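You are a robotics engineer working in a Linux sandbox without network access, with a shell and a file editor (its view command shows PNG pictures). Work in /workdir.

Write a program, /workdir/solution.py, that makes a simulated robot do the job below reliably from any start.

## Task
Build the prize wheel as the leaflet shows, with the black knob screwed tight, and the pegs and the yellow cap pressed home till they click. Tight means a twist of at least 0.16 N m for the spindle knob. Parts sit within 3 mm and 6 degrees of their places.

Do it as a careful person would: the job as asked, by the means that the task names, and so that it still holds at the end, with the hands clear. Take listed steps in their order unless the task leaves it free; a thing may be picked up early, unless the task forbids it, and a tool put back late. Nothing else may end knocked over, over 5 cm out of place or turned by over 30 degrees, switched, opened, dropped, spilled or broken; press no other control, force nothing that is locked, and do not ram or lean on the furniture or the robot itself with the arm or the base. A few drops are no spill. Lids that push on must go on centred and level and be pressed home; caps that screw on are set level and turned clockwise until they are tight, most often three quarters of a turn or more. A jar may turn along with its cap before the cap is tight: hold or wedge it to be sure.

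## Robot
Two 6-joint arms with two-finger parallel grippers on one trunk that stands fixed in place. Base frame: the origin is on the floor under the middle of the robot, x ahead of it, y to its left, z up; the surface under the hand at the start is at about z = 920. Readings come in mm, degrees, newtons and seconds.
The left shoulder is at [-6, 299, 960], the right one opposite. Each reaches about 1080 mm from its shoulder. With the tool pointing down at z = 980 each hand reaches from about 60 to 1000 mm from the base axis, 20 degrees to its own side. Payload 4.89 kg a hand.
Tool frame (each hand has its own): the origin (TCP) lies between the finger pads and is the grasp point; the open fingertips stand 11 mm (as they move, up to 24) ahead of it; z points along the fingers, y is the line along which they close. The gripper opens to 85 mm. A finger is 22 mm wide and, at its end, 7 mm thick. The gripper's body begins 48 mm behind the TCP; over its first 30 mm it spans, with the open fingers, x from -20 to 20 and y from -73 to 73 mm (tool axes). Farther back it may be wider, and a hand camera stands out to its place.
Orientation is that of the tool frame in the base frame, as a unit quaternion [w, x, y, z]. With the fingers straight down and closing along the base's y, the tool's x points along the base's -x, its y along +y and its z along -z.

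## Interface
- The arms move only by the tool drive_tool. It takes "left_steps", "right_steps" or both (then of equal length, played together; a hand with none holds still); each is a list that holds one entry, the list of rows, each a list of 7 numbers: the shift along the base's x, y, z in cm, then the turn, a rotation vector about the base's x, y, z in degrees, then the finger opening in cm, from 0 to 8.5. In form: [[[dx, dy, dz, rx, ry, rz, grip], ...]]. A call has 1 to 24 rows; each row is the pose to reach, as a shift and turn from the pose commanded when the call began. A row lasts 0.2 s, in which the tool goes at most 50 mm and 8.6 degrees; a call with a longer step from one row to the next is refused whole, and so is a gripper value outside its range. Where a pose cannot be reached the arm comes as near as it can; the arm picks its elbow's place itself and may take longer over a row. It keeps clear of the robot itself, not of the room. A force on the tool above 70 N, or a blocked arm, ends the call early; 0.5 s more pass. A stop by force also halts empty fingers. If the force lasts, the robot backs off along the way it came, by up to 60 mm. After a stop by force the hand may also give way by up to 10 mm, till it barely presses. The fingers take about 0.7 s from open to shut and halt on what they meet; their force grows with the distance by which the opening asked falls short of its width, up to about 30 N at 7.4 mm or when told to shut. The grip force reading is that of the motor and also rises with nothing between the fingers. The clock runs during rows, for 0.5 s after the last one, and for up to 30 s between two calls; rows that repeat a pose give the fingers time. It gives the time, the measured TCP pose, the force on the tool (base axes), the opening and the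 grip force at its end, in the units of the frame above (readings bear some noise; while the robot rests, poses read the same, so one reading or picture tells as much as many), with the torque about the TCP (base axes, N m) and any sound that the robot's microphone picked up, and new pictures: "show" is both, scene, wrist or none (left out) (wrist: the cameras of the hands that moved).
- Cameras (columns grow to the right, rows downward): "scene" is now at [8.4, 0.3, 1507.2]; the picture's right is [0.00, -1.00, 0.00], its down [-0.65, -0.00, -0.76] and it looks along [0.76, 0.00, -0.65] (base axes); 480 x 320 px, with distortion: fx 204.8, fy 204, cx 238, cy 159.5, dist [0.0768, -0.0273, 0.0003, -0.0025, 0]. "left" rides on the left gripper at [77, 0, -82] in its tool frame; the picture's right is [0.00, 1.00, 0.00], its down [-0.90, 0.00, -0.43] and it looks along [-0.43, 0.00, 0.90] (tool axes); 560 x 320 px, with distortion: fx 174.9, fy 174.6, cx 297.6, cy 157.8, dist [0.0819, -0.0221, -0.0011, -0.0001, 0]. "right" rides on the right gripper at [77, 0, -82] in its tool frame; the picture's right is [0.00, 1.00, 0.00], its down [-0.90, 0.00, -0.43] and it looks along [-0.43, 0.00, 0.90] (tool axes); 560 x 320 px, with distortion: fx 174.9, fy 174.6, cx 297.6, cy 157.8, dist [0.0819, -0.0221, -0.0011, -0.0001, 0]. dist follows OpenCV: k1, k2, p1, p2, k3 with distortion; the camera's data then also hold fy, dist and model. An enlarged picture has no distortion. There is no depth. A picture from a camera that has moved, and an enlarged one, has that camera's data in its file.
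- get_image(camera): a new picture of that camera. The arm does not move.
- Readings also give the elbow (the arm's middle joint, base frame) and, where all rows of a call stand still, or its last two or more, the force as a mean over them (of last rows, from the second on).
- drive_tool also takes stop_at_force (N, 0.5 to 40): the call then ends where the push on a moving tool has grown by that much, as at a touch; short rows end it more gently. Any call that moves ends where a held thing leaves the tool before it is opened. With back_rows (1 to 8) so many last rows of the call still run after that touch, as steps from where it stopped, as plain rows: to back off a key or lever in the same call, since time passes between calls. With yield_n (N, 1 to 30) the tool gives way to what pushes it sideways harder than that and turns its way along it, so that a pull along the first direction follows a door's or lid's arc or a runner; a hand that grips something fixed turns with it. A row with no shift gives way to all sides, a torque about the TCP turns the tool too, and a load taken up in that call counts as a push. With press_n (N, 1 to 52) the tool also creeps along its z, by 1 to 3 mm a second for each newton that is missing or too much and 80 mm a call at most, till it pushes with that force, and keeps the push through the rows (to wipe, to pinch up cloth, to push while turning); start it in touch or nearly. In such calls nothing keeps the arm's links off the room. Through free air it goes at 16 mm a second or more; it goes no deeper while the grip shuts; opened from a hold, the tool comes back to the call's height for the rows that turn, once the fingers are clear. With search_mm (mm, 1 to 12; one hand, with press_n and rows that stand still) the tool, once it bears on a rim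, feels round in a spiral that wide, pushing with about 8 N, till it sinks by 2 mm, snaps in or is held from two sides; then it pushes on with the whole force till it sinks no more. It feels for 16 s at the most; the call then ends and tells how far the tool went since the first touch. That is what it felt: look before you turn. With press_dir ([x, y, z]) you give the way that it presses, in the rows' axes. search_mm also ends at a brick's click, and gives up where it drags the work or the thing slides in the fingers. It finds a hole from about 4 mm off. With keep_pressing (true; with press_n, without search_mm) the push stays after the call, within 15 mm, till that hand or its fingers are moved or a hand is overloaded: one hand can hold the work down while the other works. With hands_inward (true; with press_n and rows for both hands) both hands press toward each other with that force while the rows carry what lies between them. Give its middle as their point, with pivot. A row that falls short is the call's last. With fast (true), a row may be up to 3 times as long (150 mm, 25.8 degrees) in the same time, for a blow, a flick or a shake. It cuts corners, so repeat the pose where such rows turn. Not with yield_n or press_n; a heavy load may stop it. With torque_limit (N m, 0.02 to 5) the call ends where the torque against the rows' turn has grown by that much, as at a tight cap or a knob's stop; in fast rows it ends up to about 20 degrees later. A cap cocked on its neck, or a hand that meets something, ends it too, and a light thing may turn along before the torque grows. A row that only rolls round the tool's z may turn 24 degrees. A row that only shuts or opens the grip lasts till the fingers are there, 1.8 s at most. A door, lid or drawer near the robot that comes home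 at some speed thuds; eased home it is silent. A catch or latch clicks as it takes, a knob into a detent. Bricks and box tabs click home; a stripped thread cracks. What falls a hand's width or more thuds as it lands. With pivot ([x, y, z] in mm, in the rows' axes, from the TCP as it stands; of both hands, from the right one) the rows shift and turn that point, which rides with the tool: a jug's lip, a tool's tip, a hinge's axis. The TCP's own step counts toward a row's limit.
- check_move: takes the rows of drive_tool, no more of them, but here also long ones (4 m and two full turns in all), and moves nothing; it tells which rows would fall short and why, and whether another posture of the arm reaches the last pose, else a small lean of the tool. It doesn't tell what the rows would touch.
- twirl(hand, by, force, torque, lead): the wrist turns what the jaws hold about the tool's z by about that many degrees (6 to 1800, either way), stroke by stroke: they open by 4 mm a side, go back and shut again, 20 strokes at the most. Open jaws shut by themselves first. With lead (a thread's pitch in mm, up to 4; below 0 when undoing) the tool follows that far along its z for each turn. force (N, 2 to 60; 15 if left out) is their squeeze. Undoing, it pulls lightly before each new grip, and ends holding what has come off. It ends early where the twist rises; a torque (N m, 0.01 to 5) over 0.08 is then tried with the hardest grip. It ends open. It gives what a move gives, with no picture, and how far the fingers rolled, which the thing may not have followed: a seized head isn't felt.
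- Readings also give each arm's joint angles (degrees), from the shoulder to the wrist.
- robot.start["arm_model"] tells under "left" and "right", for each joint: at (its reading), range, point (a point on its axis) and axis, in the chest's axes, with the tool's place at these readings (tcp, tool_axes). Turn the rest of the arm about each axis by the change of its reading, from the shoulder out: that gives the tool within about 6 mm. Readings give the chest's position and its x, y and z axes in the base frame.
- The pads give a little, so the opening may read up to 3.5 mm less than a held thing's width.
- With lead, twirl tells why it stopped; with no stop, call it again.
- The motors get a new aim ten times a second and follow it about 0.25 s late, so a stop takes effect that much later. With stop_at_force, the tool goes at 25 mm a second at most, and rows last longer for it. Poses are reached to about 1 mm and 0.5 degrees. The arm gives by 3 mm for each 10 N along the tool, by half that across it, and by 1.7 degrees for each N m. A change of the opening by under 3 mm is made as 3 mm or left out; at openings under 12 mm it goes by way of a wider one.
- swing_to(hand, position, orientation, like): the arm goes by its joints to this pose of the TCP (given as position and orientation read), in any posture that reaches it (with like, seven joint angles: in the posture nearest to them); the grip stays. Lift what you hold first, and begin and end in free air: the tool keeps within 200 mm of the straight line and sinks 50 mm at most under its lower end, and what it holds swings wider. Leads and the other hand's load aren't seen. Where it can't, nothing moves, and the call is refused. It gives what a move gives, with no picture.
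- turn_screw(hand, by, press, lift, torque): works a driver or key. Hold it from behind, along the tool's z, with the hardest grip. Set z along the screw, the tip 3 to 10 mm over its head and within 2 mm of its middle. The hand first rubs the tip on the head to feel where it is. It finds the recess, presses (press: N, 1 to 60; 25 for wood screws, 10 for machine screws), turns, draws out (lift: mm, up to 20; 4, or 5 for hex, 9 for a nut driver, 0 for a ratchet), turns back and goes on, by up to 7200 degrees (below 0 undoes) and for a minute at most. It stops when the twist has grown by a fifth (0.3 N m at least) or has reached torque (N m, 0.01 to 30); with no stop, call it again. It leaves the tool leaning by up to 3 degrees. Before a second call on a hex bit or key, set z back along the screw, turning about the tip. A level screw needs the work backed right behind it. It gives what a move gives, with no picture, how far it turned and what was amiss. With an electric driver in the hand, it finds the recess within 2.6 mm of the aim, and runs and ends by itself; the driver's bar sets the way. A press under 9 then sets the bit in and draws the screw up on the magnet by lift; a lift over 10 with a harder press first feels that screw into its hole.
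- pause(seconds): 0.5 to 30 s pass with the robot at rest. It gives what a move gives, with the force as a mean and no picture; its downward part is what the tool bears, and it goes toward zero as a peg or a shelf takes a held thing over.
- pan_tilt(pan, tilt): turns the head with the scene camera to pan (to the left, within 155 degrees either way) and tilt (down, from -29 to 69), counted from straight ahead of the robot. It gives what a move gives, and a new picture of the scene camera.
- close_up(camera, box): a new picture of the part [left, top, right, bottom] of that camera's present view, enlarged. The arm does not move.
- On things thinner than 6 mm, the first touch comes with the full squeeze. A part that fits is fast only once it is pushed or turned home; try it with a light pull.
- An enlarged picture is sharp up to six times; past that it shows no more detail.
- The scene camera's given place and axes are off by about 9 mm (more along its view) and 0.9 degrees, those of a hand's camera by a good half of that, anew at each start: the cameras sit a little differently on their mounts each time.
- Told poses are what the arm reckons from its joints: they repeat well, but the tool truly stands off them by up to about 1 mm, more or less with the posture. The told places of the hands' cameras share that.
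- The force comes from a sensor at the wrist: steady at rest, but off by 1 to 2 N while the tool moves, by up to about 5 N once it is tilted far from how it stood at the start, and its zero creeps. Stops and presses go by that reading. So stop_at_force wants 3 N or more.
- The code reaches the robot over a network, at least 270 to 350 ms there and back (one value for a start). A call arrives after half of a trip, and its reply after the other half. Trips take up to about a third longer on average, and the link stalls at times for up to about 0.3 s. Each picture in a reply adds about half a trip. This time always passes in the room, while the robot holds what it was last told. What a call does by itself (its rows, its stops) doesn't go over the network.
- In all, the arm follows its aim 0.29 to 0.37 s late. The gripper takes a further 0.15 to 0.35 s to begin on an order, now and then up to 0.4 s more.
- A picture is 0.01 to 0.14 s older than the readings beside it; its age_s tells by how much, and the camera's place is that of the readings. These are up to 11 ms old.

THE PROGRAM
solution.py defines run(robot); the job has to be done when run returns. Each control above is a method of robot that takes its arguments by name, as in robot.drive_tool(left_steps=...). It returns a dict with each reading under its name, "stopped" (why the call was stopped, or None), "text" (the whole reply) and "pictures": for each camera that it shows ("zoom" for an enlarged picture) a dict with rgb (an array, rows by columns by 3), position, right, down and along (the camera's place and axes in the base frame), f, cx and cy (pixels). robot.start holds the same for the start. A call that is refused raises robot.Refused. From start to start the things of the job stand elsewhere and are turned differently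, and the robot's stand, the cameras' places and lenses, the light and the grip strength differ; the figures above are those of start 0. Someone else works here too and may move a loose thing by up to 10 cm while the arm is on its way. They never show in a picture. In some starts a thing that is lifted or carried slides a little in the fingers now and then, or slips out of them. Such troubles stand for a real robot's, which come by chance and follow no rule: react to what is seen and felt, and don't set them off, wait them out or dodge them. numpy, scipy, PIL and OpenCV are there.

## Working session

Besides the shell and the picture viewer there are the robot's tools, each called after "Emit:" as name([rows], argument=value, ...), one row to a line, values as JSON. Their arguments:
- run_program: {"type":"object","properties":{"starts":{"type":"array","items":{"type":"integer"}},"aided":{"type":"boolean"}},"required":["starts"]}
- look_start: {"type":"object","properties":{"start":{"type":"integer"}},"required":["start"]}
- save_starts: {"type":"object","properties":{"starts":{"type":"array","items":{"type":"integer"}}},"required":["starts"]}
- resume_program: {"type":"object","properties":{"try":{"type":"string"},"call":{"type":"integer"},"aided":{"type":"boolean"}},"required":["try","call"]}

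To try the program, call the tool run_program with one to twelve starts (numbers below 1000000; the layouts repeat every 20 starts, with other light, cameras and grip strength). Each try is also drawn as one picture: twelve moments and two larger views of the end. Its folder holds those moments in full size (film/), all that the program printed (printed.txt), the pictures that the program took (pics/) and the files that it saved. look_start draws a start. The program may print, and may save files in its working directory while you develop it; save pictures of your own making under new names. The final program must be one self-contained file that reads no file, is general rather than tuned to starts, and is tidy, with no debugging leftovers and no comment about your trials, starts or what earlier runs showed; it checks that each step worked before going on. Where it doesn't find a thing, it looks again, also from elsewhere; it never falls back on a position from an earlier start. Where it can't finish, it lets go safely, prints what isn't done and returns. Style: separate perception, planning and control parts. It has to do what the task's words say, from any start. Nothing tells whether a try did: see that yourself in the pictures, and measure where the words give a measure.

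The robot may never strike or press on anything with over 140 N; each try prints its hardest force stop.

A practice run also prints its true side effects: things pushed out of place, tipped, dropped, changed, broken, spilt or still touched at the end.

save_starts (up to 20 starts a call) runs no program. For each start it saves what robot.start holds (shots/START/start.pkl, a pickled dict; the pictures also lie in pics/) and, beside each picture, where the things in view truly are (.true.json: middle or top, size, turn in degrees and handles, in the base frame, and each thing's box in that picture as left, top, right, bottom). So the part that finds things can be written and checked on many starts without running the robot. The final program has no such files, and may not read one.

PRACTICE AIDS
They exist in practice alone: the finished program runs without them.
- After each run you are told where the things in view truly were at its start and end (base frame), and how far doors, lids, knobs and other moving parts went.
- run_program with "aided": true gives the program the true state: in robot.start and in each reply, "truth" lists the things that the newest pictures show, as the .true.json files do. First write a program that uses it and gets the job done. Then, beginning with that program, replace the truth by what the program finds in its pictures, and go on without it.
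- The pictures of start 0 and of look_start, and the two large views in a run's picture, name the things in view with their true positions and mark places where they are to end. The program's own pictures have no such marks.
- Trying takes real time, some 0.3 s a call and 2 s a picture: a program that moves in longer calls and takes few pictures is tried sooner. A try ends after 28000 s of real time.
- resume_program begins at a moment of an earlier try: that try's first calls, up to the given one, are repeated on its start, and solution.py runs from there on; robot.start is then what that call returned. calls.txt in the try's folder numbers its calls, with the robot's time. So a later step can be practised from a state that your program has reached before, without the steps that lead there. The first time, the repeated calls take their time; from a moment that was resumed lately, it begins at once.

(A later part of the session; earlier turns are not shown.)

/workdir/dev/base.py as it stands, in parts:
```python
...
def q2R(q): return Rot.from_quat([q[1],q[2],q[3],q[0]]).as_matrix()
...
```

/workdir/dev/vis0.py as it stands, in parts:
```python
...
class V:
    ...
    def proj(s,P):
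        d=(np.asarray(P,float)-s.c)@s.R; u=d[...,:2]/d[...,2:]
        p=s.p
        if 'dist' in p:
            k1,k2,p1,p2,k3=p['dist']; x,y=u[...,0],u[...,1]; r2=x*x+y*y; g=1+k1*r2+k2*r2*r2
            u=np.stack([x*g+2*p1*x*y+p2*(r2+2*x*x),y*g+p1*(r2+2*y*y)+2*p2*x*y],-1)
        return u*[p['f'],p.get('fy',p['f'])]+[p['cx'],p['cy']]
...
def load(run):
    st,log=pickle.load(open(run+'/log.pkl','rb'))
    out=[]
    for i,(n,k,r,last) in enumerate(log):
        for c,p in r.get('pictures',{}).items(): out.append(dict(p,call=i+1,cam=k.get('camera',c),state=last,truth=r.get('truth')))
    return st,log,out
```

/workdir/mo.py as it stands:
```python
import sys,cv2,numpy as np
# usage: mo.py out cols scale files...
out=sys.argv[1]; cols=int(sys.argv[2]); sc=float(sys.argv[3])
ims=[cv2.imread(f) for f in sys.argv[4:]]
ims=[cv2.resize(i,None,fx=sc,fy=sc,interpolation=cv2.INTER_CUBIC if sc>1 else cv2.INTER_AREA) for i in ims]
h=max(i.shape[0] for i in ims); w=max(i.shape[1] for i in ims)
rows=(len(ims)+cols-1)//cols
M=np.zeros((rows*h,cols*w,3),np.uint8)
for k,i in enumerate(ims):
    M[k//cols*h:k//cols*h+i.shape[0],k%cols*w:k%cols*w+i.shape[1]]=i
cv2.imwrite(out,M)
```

```bash
cd /workdir; ls -d runs/*; for r in runs/*_start15 runs/*_start6; do cut -c1-300 $r/printed.txt; ls -l --time-style=full-iso $r | awk '{print $7,$9}'; done
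```

```text
runs/002_start1
runs/003_start3
runs/004_start3
runs/005_start3
runs/006_start3
runs/007_start3
runs/008_start3
runs/009_start15
runs/009_start6
2 L t 5.3 p [450.0, 130.1, 1150.1] F [-0.8, 0.1, 0.6] M [0.1, -0.09, 0.1] w 85.1 0.1  []
12 flip t 23.4 p [600.4, -99.8, 1120.2] F [-0.4, 0.8, 0.0] M [-0.12, -0.09, -0.07] w 13.1 0.0  []
[21.1, 8.3, 0.0, 91.2, 118.1, 97.0, -159.8]
== post
[('post', [858.0, -58.0, 980.0], -90.0, 0, [940.0, 1020.0], {})]
16 down t 30.4 p [853.6, -57.4, 1003.6] F [-0.6, 1.3, 0.2] M [-0.16, -0.09, -0.05] w 32.3 0.1  []
17 shut t 32.2 p [853.5, -57.5, 1003.6] F [-0.5, 1.1, 0.3] M [-0.14, -0.07, -0.06] w 12.2 35.6  []
19 up t 35.1 p [854.4, -58.9, 1089.4] F [-0.1, 0.5, -0.5] M [-0.08, -0.05, -0.06] w 12.2 34.3  []
22 over t 39.5 p [790.9, 103.0, 1041.9] F [-0.5, 1.0, -0.4] M [-0.12, -0.11, -0.06] w 12.2 35.0  []
[('post', [796.0, 103.0, 1018.0], -90.0, 0, [978.0, 1058.0], {})] [29.7, 52.2, 0.0, 35.0, 104.6, 99.8, -151.6]
24 insert t 41.8 p [791.2, 102.2, 1036.5] F [-0.4, 1.5, -0.8] M [-0.19, -0.1, -0.1] w 12.2 34.4 stopped in row 1 (right hand): the force on the tool changed by as much as was asked; the commanded pose now l []
   truth [('post', [796.0, 102.0, 1013.0], -90.0, 0, [973.0, 1053.0], {})]
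26 search t 50.8 p [789.7, 101.2, 1015.6] F [0.0, 1.9, 0.2] M [-0.13, -0.07, -0.07] w 12.2 35.3 stopped in row 3 (right hand): it sank and bears again, or is held from two sides; the commanded pose is now t ['the right tool went since the first touch: [-1.0, -1.2, 0.0]']
   truth [('post', [795.0, 101.0, 992.0], -90.0, 1, [952.0, 1032.0], {})]
[('post', [795.0, 102.0, 992.0], -90.0, 0, [952.0, 1032.0], {})]
== arrow
[('arrow', [854.0, -138.0, 953.0], -90.0, 0, [948.0, 958.0], {})]
34 down t 61.9 p [868.5, -137.8, 974.9] F [-0.2, 0.8, -0.2] M [-0.1, -0.07, -0.04] w 44.2 0.1  []
35 shut t 64.2 p [868.5, -137.8, 975.0] F [-0.2, 0.7, -0.1] M [-0.09, -0.05, -0.03] w 24.0 35.0  []
37 up t 67.5 p [868.1, -138.2, 1090.4] F [-0.7, 0.6, -0.3] M [-0.06, -0.13, -0.04] w 24.0 34.7  []
40 over t 72.1 p [791.5, 102.2, 1063.0] F [-0.5, 0.8, -0.4] M [-0.1, -0.1, -0.05] w 24.0 34.2  []
[('arrow', [777.0, 102.0, 1041.0], -90.0, 0, [1036.0, 1046.0], {})] [29.5, 52.5, 0.0, 31.5, 101.4, 99.6, -152.0]
42 insert t 74.8 p [791.4, 102.0, 1039.2] F [-0.6, 0.6, 0.5] M [-0.06, -0.07, -0.02] w 24.0 34.8 stopped in row 1 (right hand): the force on the tool changed by as much as was asked; the commanded pose now l []
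   truth [('arrow', [777.0, 102.0, 1017.0], -90.0, 0, [1012.0, 1022.0], {})]
44 search t 92.9 p [792.5, 103.2, 1039.4] F [-5.2, -0.7, 7.5] M [-0.09, 0.01, 0.01] w 24.0 35.0  ['the right tool went since the first touch: [1.7, 1.2, 0.3]']
   truth [('arrow', [778.0, 103.0, 1017.0], -90.0, 0, [1012.0, 1022.0], {})]
[('arrow', [775.0, 102.0, 1015.0], -90.0, 7, [1007.0, 1024.0], {})]
== cap
[('cap', [773.0, -143.0, 948.0], -90.0, 0, [940.0, 957.0], {})]
52 down t 104.8 p [769.1, -143.0, 970.0] F [-0.7, 1.2, -0.2] M [-0.16, -0.15, -0.08] w 37.1 0.1  []
53 shut t 106.7 p [769.1, -142.8, 969.0] F [-0.6, 0.9, 0.2] M [-0.11, -0.11, -0.05] w 17.9 34.6  []
55 up t 109.8 p [768.5, -142.9, 1090.0] F [-0.7, 0.6, -1.2] M [-0.07, -0.18, -0.04] w 17.9 34.7  []
58 over t 114.5 p [792.1, 102.1, 1064.9] F [-0.3, 0.6, -0.7] M [-0.08, -0.09, -0.04] w 17.9 34.8  []
[('cap', [796.0, 102.0, 1045.0], -90.0, 0, [1036.0, 1053.0], {})] [29.6, 52.3, 0.0, 31.6, 101.8, 100.1, -152.0]
60 insert t 116.5 p [791.9, 102.2, 1060.9] F [-0.4, 0.5, 0.0] M [-0.07, -0.13, -0.04] w 17.9 34.6 stopped in row 1 (right hand): the force on the tool changed by as much as was asked; the commanded pose now l []
   truth [('cap', [796.0, 102.0, 1041.0], -90.0, 0, [1032.0, 1049.0], {})]
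62 search t 125.9 p [789.1, 101.9, 1048.3] F [-1.4, 0.5, 3.1] M [-0.19, -0.04, -0.08] w 17.9 34.8 stopped in row 3 (right hand): it sank and bears again, or is held from two sides; the commanded pose is now t ['the right tool went since the first touch: [-3.0, 0.0, -12.5]', 'heard: snap']
   truth [('cap', [794.0, 102.0, 1031.0], -90.0, 1, [1022.0, 1039.0], {})]
[('cap', [794.0, 102.0, 1031.0], -90.0, 1, [1022.0, 1039.0], {})]
 
00:00:00.000000000 calls.txt
01:11:22.347253529 film
00:00:00.000000000 film.png
01:11:11.499253132 log.pkl
01:11:11.439435619 pics
01:11:11.463253131 printed.txt
01:05:09.722549439 solution.py
2 L t 5.2 p [450.1, 130.3, 1150.5] F [-1.1, -6.9, 3.1] M [0.77, -0.06, 0.28] w 85.2 0.0  []
12 flip t 22.0 p [600.1, -100.9, 1119.7] F [-0.3, 0.3, -0.2] M [-0.02, -0.09, 0.0] w 13.3 0.0  []
[20.9, 8.0, 0.0, 91.8, 118.8, 96.7, -159.9]
== post
[('post', [858.0, -58.0, 980.0], -90.0, 0, [940.0, 1020.0], {})]
16 down t 28.7 p [853.4, -57.9, 1004.8] F [-0.4, -0.6, 0.6] M [0.1, -0.06, 0.07] w 32.5 0.1  []
17 shut t 30.4 p [853.4, -57.7, 1003.8] F [-0.6, -0.5, 1.0] M [0.1, -0.1, 0.07] w 12.1 34.0  []
19 up t 33.1 p [853.4, -58.0, 1089.7] F [-0.8, -0.4, 0.2] M [0.08, -0.13, 0.02] w 12.1 33.9  []
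22 over t 39.0 p [790.8, 102.8, 1042.8] F [-0.3, 0.0, 0.1] M [0.04, -0.07, 0.03] w 12.1 33.6  []
[('post', [796.0, 103.0, 1019.0], -90.0, 0, [979.0, 1059.0], {})] [29.7, 52.0, 0.0, 35.4, 105.0, 99.8, -151.8]
24 insert t 41.0 p [790.8, 102.4, 1037.1] F [-0.3, 0.3, -0.5] M [-0.02, -0.09, -0.01] w 12.1 33.6 stopped in row 1 (right hand): the force on the tool changed by as much as was asked; the commanded pose now l []
   truth [('post', [795.0, 102.0, 1013.0], -90.0, 0, [973.0, 1053.0], {})]
26 search t 60.3 p [791.5, 101.9, 1015.8] F [-6.1, -7.5, 7.7] M [-0.17, 0.14, 0.05] w 12.1 33.6  ['the right tool went since the first touch: [1.0, -0.4, 0.0]']
   truth [('post', [796.0, 102.0, 992.0], -90.0, 1, [952.0, 1032.0], {})]
[('post', [795.0, 101.0, 992.0], -90.0, 0, [952.0, 1032.0], {})]
== arrow
[('arrow', [854.0, -138.0, 953.0], -90.0, 0, [948.0, 958.0], {})]
34 down t 71.4 p [869.2, -137.8, 975.4] F [-0.2, -0.2, 0.5] M [0.07, -0.04, 0.04] w 44.0 0.0  []
35 shut t 73.1 p [869.1, -137.8, 975.5] F [-0.3, -0.2, 0.8] M [0.06, -0.07, 0.03] w 24.0 33.8  []
37 up t 76.1 p [868.5, -137.9, 1089.1] F [-0.1, 0.0, 0.0] M [0.02, -0.07, 0.0] w 24.0 33.5  []
40 over t 80.5 p [792.1, 101.6, 1064.1] F [-0.2, -0.2, 0.4] M [0.05, -0.04, 0.02] w 24.0 34.0  []
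[('arrow', [777.0, 102.0, 1041.0], -90.0, 0, [1036.0, 1046.0], {})] [29.6, 52.1, 0.0, 32.1, 102.2, 99.9, -151.8]
42 insert t 83.2 p [791.7, 102.1, 1039.8] F [-0.8, -0.4, 1.8] M [0.03, -0.09, 0.03] w 24.0 33.8 stopped in row 1 (right hand): the force on the tool changed by as much as was asked; the commanded pose now l []
   truth [('arrow', [777.0, 102.0, 1017.0], -90.0, 0, [1012.0, 1022.0], {})]
44 search t 101.1 p [793.4, 102.6, 1039.9] F [-4.7, -1.6, 8.9] M [-0.06, -0.03, 0.03] w 24.0 33.9  ['the right tool went since the first touch: [2.1, 0.9, 0.3]']
   truth [('arrow', [778.0, 103.0, 1017.0], -91.0, 0, [1012.0, 1022.0], {})]
[('arrow', [775.0, 101.0, 1015.0], -90.0, 7, [1007.0, 1024.0], {})]
== cap
[('cap', [773.0, -143.0, 948.0], -90.0, 0, [940.0, 957.0], {})]
52 down t 112.0 p [768.1, -142.8, 968.7] F [-0.6, 0.0, 1.1] M [0.04, -0.08, 0.03] w 37.2 0.0  []
53 shut t 113.5 p [768.1, -142.8, 968.8] F [-0.7, -0.3, 1.0] M [0.08, -0.11, 0.05] w 18.0 34.1  []
55 up t 116.4 p [768.3, -143.2, 1090.3] F [0.0, -0.2, 0.3] M [0.05, -0.04, 0.0] w 18.0 33.2  []
58 over t 121.0 p [791.3, 102.3, 1065.1] F [-0.3, -1.0, 0.8] M [0.16, -0.05, 0.07] w 18.0 33.5  []
[('cap', [796.0, 102.0, 1045.0], -90.0, 0, [1036.0, 1053.0], {})] [29.6, 52.1, 0.0, 32.0, 102.0, 99.8, -152.0]
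60 insert t 122.8 p [791.4, 103.1, 1060.8] F [-0.3, -0.2, 1.5] M [0.05, -0.09, 0.03] w 18.0 34.2 stopped in row 1 (right hand): the force on the tool changed by as much as was asked; the commanded pose now l []
   truth [('cap', [796.0, 103.0, 1041.0], -90.0, 0, [1032.0, 1049.0], {})]
62 search t 130.9 p [791.5, 99.4, 1050.8] F [-1.7, 0.4, 1.3] M [0.06, -0.03, 0.03] w 18.0 34.2 stopped in row 3 (right hand): it sank and bears again, or is held from two sides; the commanded pose is now t ['the right tool went since the first touch: [0.3, -3.4, -10.0]', 'heard: snap']
   truth [('cap', [796.0, 100.0, 1031.0], -90.0, 1, [1022.0, 1040.0], {})]
[('cap', [794.0, 101.0, 1031.0], -90.0, 1, [1022.0, 1039.0], {})]
 
00:00:00.000000000 calls.txt
01:11:42.847254278 film
00:00:00.000000000 film.png
01:11:32.719253908 log.pkl
01:11:32.675778373 pics
01:11:32.695253907 printed.txt
01:05:09.667047162 solution.py
```

```bash
cd /workdir/runs/009_start15/pics; Z=($(ls *_zoom.png)); python3 /workdir/mo.py /workdir/b.png 3 1.0 ${Z[@]:4:9}; cd /workdir/dev; cat > m3.py <<'E'
from vis0 import *
from base import q2R
st,log,pics=load('/workdir/runs/009_start15')
ims=[]
for i,ax in ((0,0),(1,1),(2,1),(3,1)):
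    p=pics[i]; v=V(p); T=q2R(p['state']['right_orientation']); o=np.array(p['state']['right_position'])
    a=np.arange(-130,130,.5); z=np.arange(-220,40,.5); A,Z=np.meshgrid(a,z)
    P=o+A[...,None]*T[:,ax]+Z[...,None]*T[:,2]
    uv=v.proj(P).astype(np.float32); im=cv2.remap(v.rgb,uv[...,0],uv[...,1],cv2.INTER_CUBIC)
    im=np.clip(255*(im/255.)**.55,0,255).astype(np.uint8)
    im[::40,::3]=(255,0,0); im[::3,20::40]=(255,0,0); im[440,:]=(0,0,255); im[:,260]=(0,0,255)
    ims.append(im); print((v.c-o)@T)
cv2.imwrite('../a.png',cv2.resize(np.vstack([np.hstack(ims[:2]),np.hstack(ims[2:])])[...,::-1],None,fx=1.2,fy=1.2))
E
python3 m3.py
```

```text
[-1.000e-01  3.674e+02  5.600e+00]
[-3.67407271e+02  1.92729412e-01  4.88061206e+00]
[-367.4979854     1.22432245    5.4020146 ]
[-367.4979854     1.22432245    5.4020146 ]
```

View /workdir/a.png

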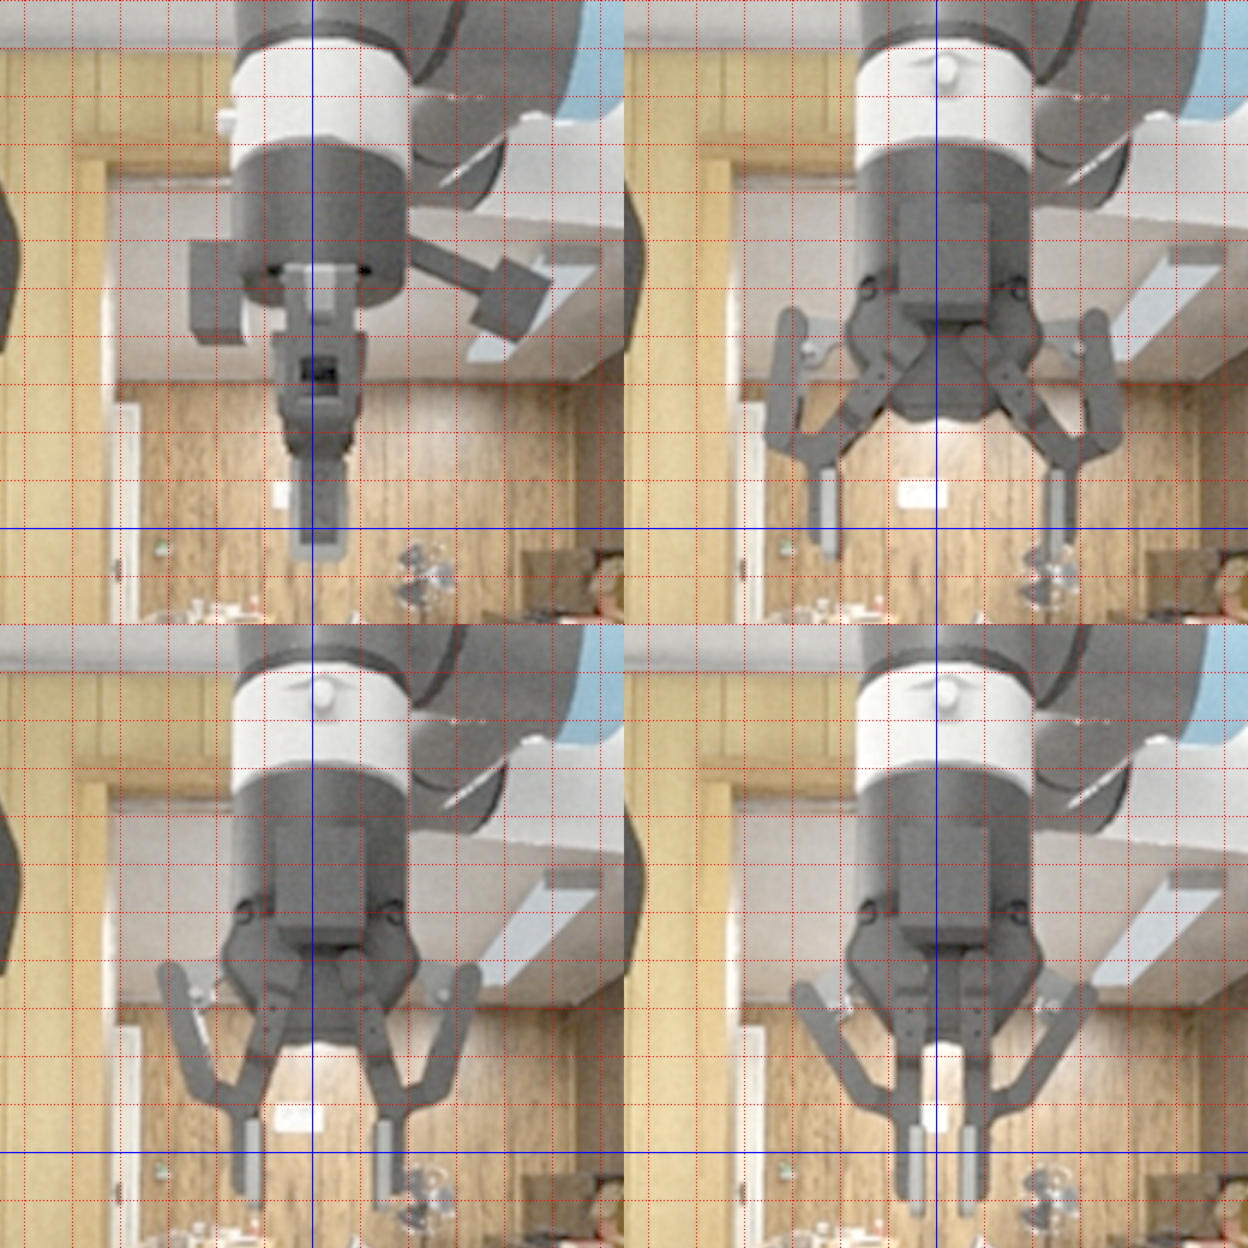

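View /workdir/b.png

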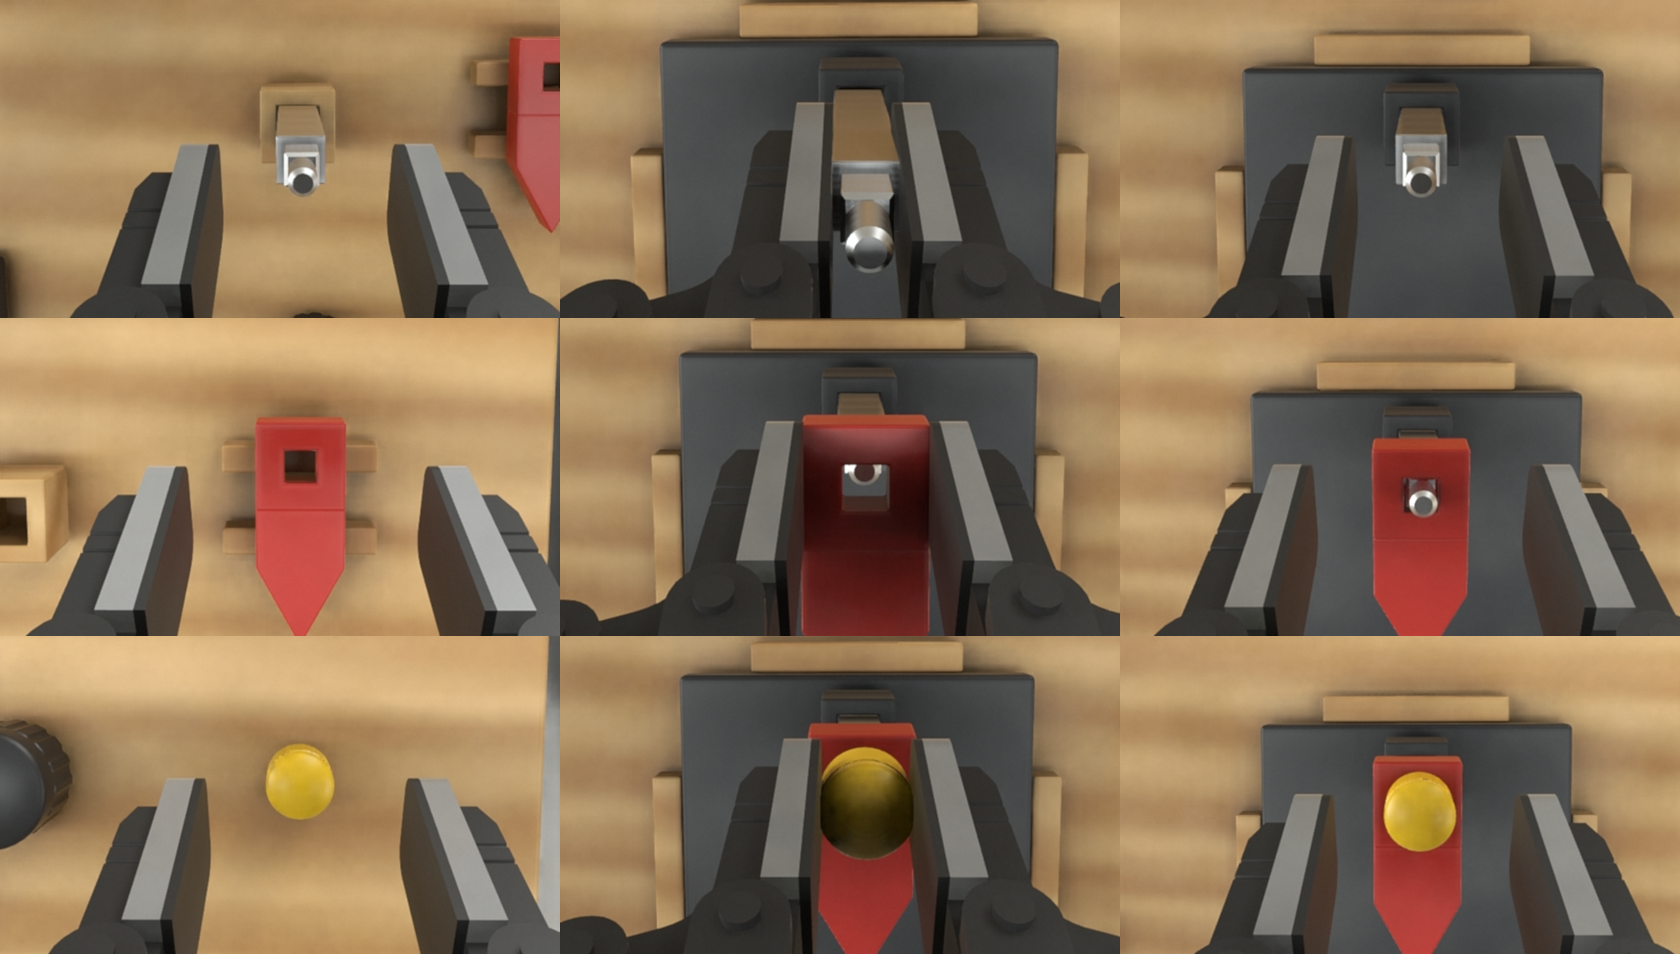

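```bash
cd /workdir/dev; cat > m4.py <<'E'
from vis0 import *
from base import q2R
for run in ['005_start3','009_start15']:
    st,log,pics=load('/workdir/runs/'+run)
    cmd={h:np.array(st[h+'_position']) for h in('left','right')}; R={h:q2R(st[h+'_orientation']) for h in cmd}
    for i,(n,k,r,last) in enumerate(log[:42]):
        if n!='drive_tool': continue
        h='left' if 'left_steps' in k else 'right'
        row=np.array(k[h+'_steps'][0][-1]); cmd[h]=cmd[h]+row[:3]*10; R[h]=Rot.from_rotvec(row[3:6],degrees=True).as_matrix()@R[h]
        if r['stopped']: break
        print(i+1,h[0],(row[:3]*10).round(1),row[5].round(),'err',(r[h+'_position']-cmd[h]).round(1),Rot.from_matrix(q2R(r[h+'_orientation'])@R[h].T).as_rotvec(degrees=True).round(2))
E
python3 m4.py
```

```text
1 r [  44.4 -193.9  -87.5] 0.0 err [-0.7  0.   0.3] [ 0.23 -0.    0.11]
2 l [   0.     0.  -139.7] 0.0 err [-0.3 -0.1 -0.3] [0.   0.11 0.  ]
3 l [112.   46.4   0.4] 0.0 err [ 0.1  0.5 -0.1] [-0.11  0.34 -0.11]
4 l [ -0.4  -0.6 -50.2] 0.0 err [-0.2 -0.2 -0.3] [ 0.    0.23 -0.11]
6 l [ 0.   0.  50.2] 0.0 err [ 0.  -0.1  0. ] [ 0.    0.11 -0.11]
7 l [ 0.1  0.6 -0.3] -90.0 err [ 0.  -0.3  0. ] [ 0.2   0.08 -0.03]
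8 l [  0.    0.2 -50. ] 0.0 err [-0.3 -0.3  0.1] [0.11 0.16 0.21]
11 l [ 0.   0.  49.9] 0.0 err [ 0.  -0.3 -0.1] [0.03 0.08 0.21]
12 l [170.  -35.    0.2] 90.0 err [-0.2  0.3 -0.3] [0.03 0.26 0.1 ]
13 l [  0.2  -0.6 -79.8] 0.0 err [-0.2  0.  -0.3] [ 0.03  0.26 -0.02]
15 l [ 0.  0. 80.] 0.0 err [-0.1  0.3 -0.8] [ 0.03  0.15 -0.02]
16 l [-0.1  0.   0.5] -90.0 err [-0.2  0.1 -0.4] [ 0.31 -0.03  0.14]
17 l [  0.1   0.2 -80.4] 0.0 err [-0.2 -0.2  0.2] [ 0.31 -0.03  0.3 ]
19 l [ 0.   0.  79.4] 0.0 err [ 0.   0.1 -0.3] [ 0.31 -0.03  0.3 ]
20 l [-0.2 80.   0.5] 90.0 err [-0.2 -0.4  0.3] [-0.08  0.08  0.08]
21 l [  0.2   0.5 -78.6] 0.0 err [0.  0.2 0.4] [-0.08  0.08 -0.04]
23 l [ 0.   0.  77.9] 0.0 err [ 0.   0.1 -0.3] [-0.08  0.08 -0.04]
24 l [-0.2 -0.5  0.7] -90.0 err [-0.2 -0.5 -0. ] [-0.24  0.24  0.12]
25 l [  0.2   0.6 -78.3] 0.0 err [0.1 0.1 0.5] [-0.24  0.24  0.28]
27 l [ 0.   0.  77.5] 0.0 err [-0.4 -0.1 -0.7] [-0.16  0.16  0.28]
28 l [-184.8 -250.4    1.2] 90.0 err [-0.4  0.2  0.1] [-0.05 -0.28  0.29]
29 l [  0.   -0.3 -45.8] 0.0 err [ 0.1  0.4 -0. ] [-0.05  0.07  0.17]
31 l [ 0.   0.  45.1] 0.0 err [-0.5  0.6  0.2] [-0.05 -0.05  0.17]
32 l [ 0.1 -0.4 -0.2] -90.0 err [-0.5 -0.1  0.3] [ 0.11  0.05 -0.07]
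33 l [  0.    0.7 -45.1] 0.0 err [-0.3  0.  -0.5] [0.11 0.05 0.01]
35 l [ 0.   0.  45.8] 0.0 err [-0.6  0.   0.4] [0.11 0.05 0.01]
36 l [ 1.051e+02 -1.000e-01 -9.000e-01] 90.0 err [-0.   0.3 -0.3] [-0.05  0.34  0.01]
37 l [ -0.6  -0.3 -44.3] 0.0 err [-0.4  0.2  0.5] [-0.05  0.23 -0.22]
39 l [ 0.   0.  44.2] 0.0 err [-0.2  0.6 -0.2] [-0.05  0.34 -0.22]
40 l [ 0.2 -0.3  0.7] -90.0 err [-0.6  0.4 -0.2] [ 0.1   0.13 -0.06]
41 l [  0.4   0.2 -45. ] 0.0 err [0.2 0.1 0.2] [ 0.1   0.13 -0.06]
1 r [-65.2  91.  -96.6] 0.0 err [-0.4  0.  -0.4] [-0.11  0.    0.  ]
2 l [  91.   -16.9 -129.1] -79.0 err [-0.1  0.   0.1] [-0.02  0.04  0.07]
4 r [0. 0. 0.] 90.0 err [-0.1 -0.1  0. ] [-0.08  0.08  0.  ]
6 r [0. 0. 0.] 0.0 err [-0.1 -0.1  0. ] [ 0.    0.16 -0.16]
8 r [0. 0. 0.] 0.0 err [-0.1 -0.1  0. ] [ 0.    0.16 -0.16]
10 l [-50.  269.9  49.9] 79.0 err [-0.1  0.3  0.7] [-0.26 -0.21  0.25]
11 r [1.501e+02 3.010e+01 1.000e-01] 0.0 err [ 0.5  0.2 -0.3] [-0.08 -0.08  0.16]
12 r [0. 0. 0.] 89.0 err [0.3 0.1 0.1] [ 0.03 -0.    0.05]
13 r [253.2  41.8 -30.2] 0.0 err [ 0.  -0.1  0.6] [-0.06  0.19 -0.22]
14 r [  0.3   0.2 -36.3] 0.0 err [-0.1 -0.3  0.5] [ 0.03 -0.04 -0.08]
16 r [  0.2   0.2 -49.9] 0.0 err [-0.1  0.3 -0.1] [-0.08  0.07 -0.1 ]
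17 r [0. 0. 0.] 0.0 err [-0.2  0.2 -0.1] [-0.08  0.07 -0.1 ]
18 r [ 0.1 -0.5 25.6] 0.0 err [-0.3  0.4 -0.3] [-0.08  0.07 -0.1 ]
19 r [ 0.2 -0.2 61. ] 0.0 err [ 0.5 -0.5 -0.9] [-0.08  0.19 -0.1 ]
20 r [-62.9 161.4   0.6] 0.0 err [-0.1  0.  -0.3] [-0.06  0.07 -0.22]
21 r [  0.6  -0.5 -48. ] 0.0 err [ 0.5 -0.1  0.3] [ 0.03  0.07 -0.08]
22 r [-0.6  0.1 -0.6] 0.0 err [-0.1  0.4 -0.4] [ 0.05  0.07 -0.2 ]
```

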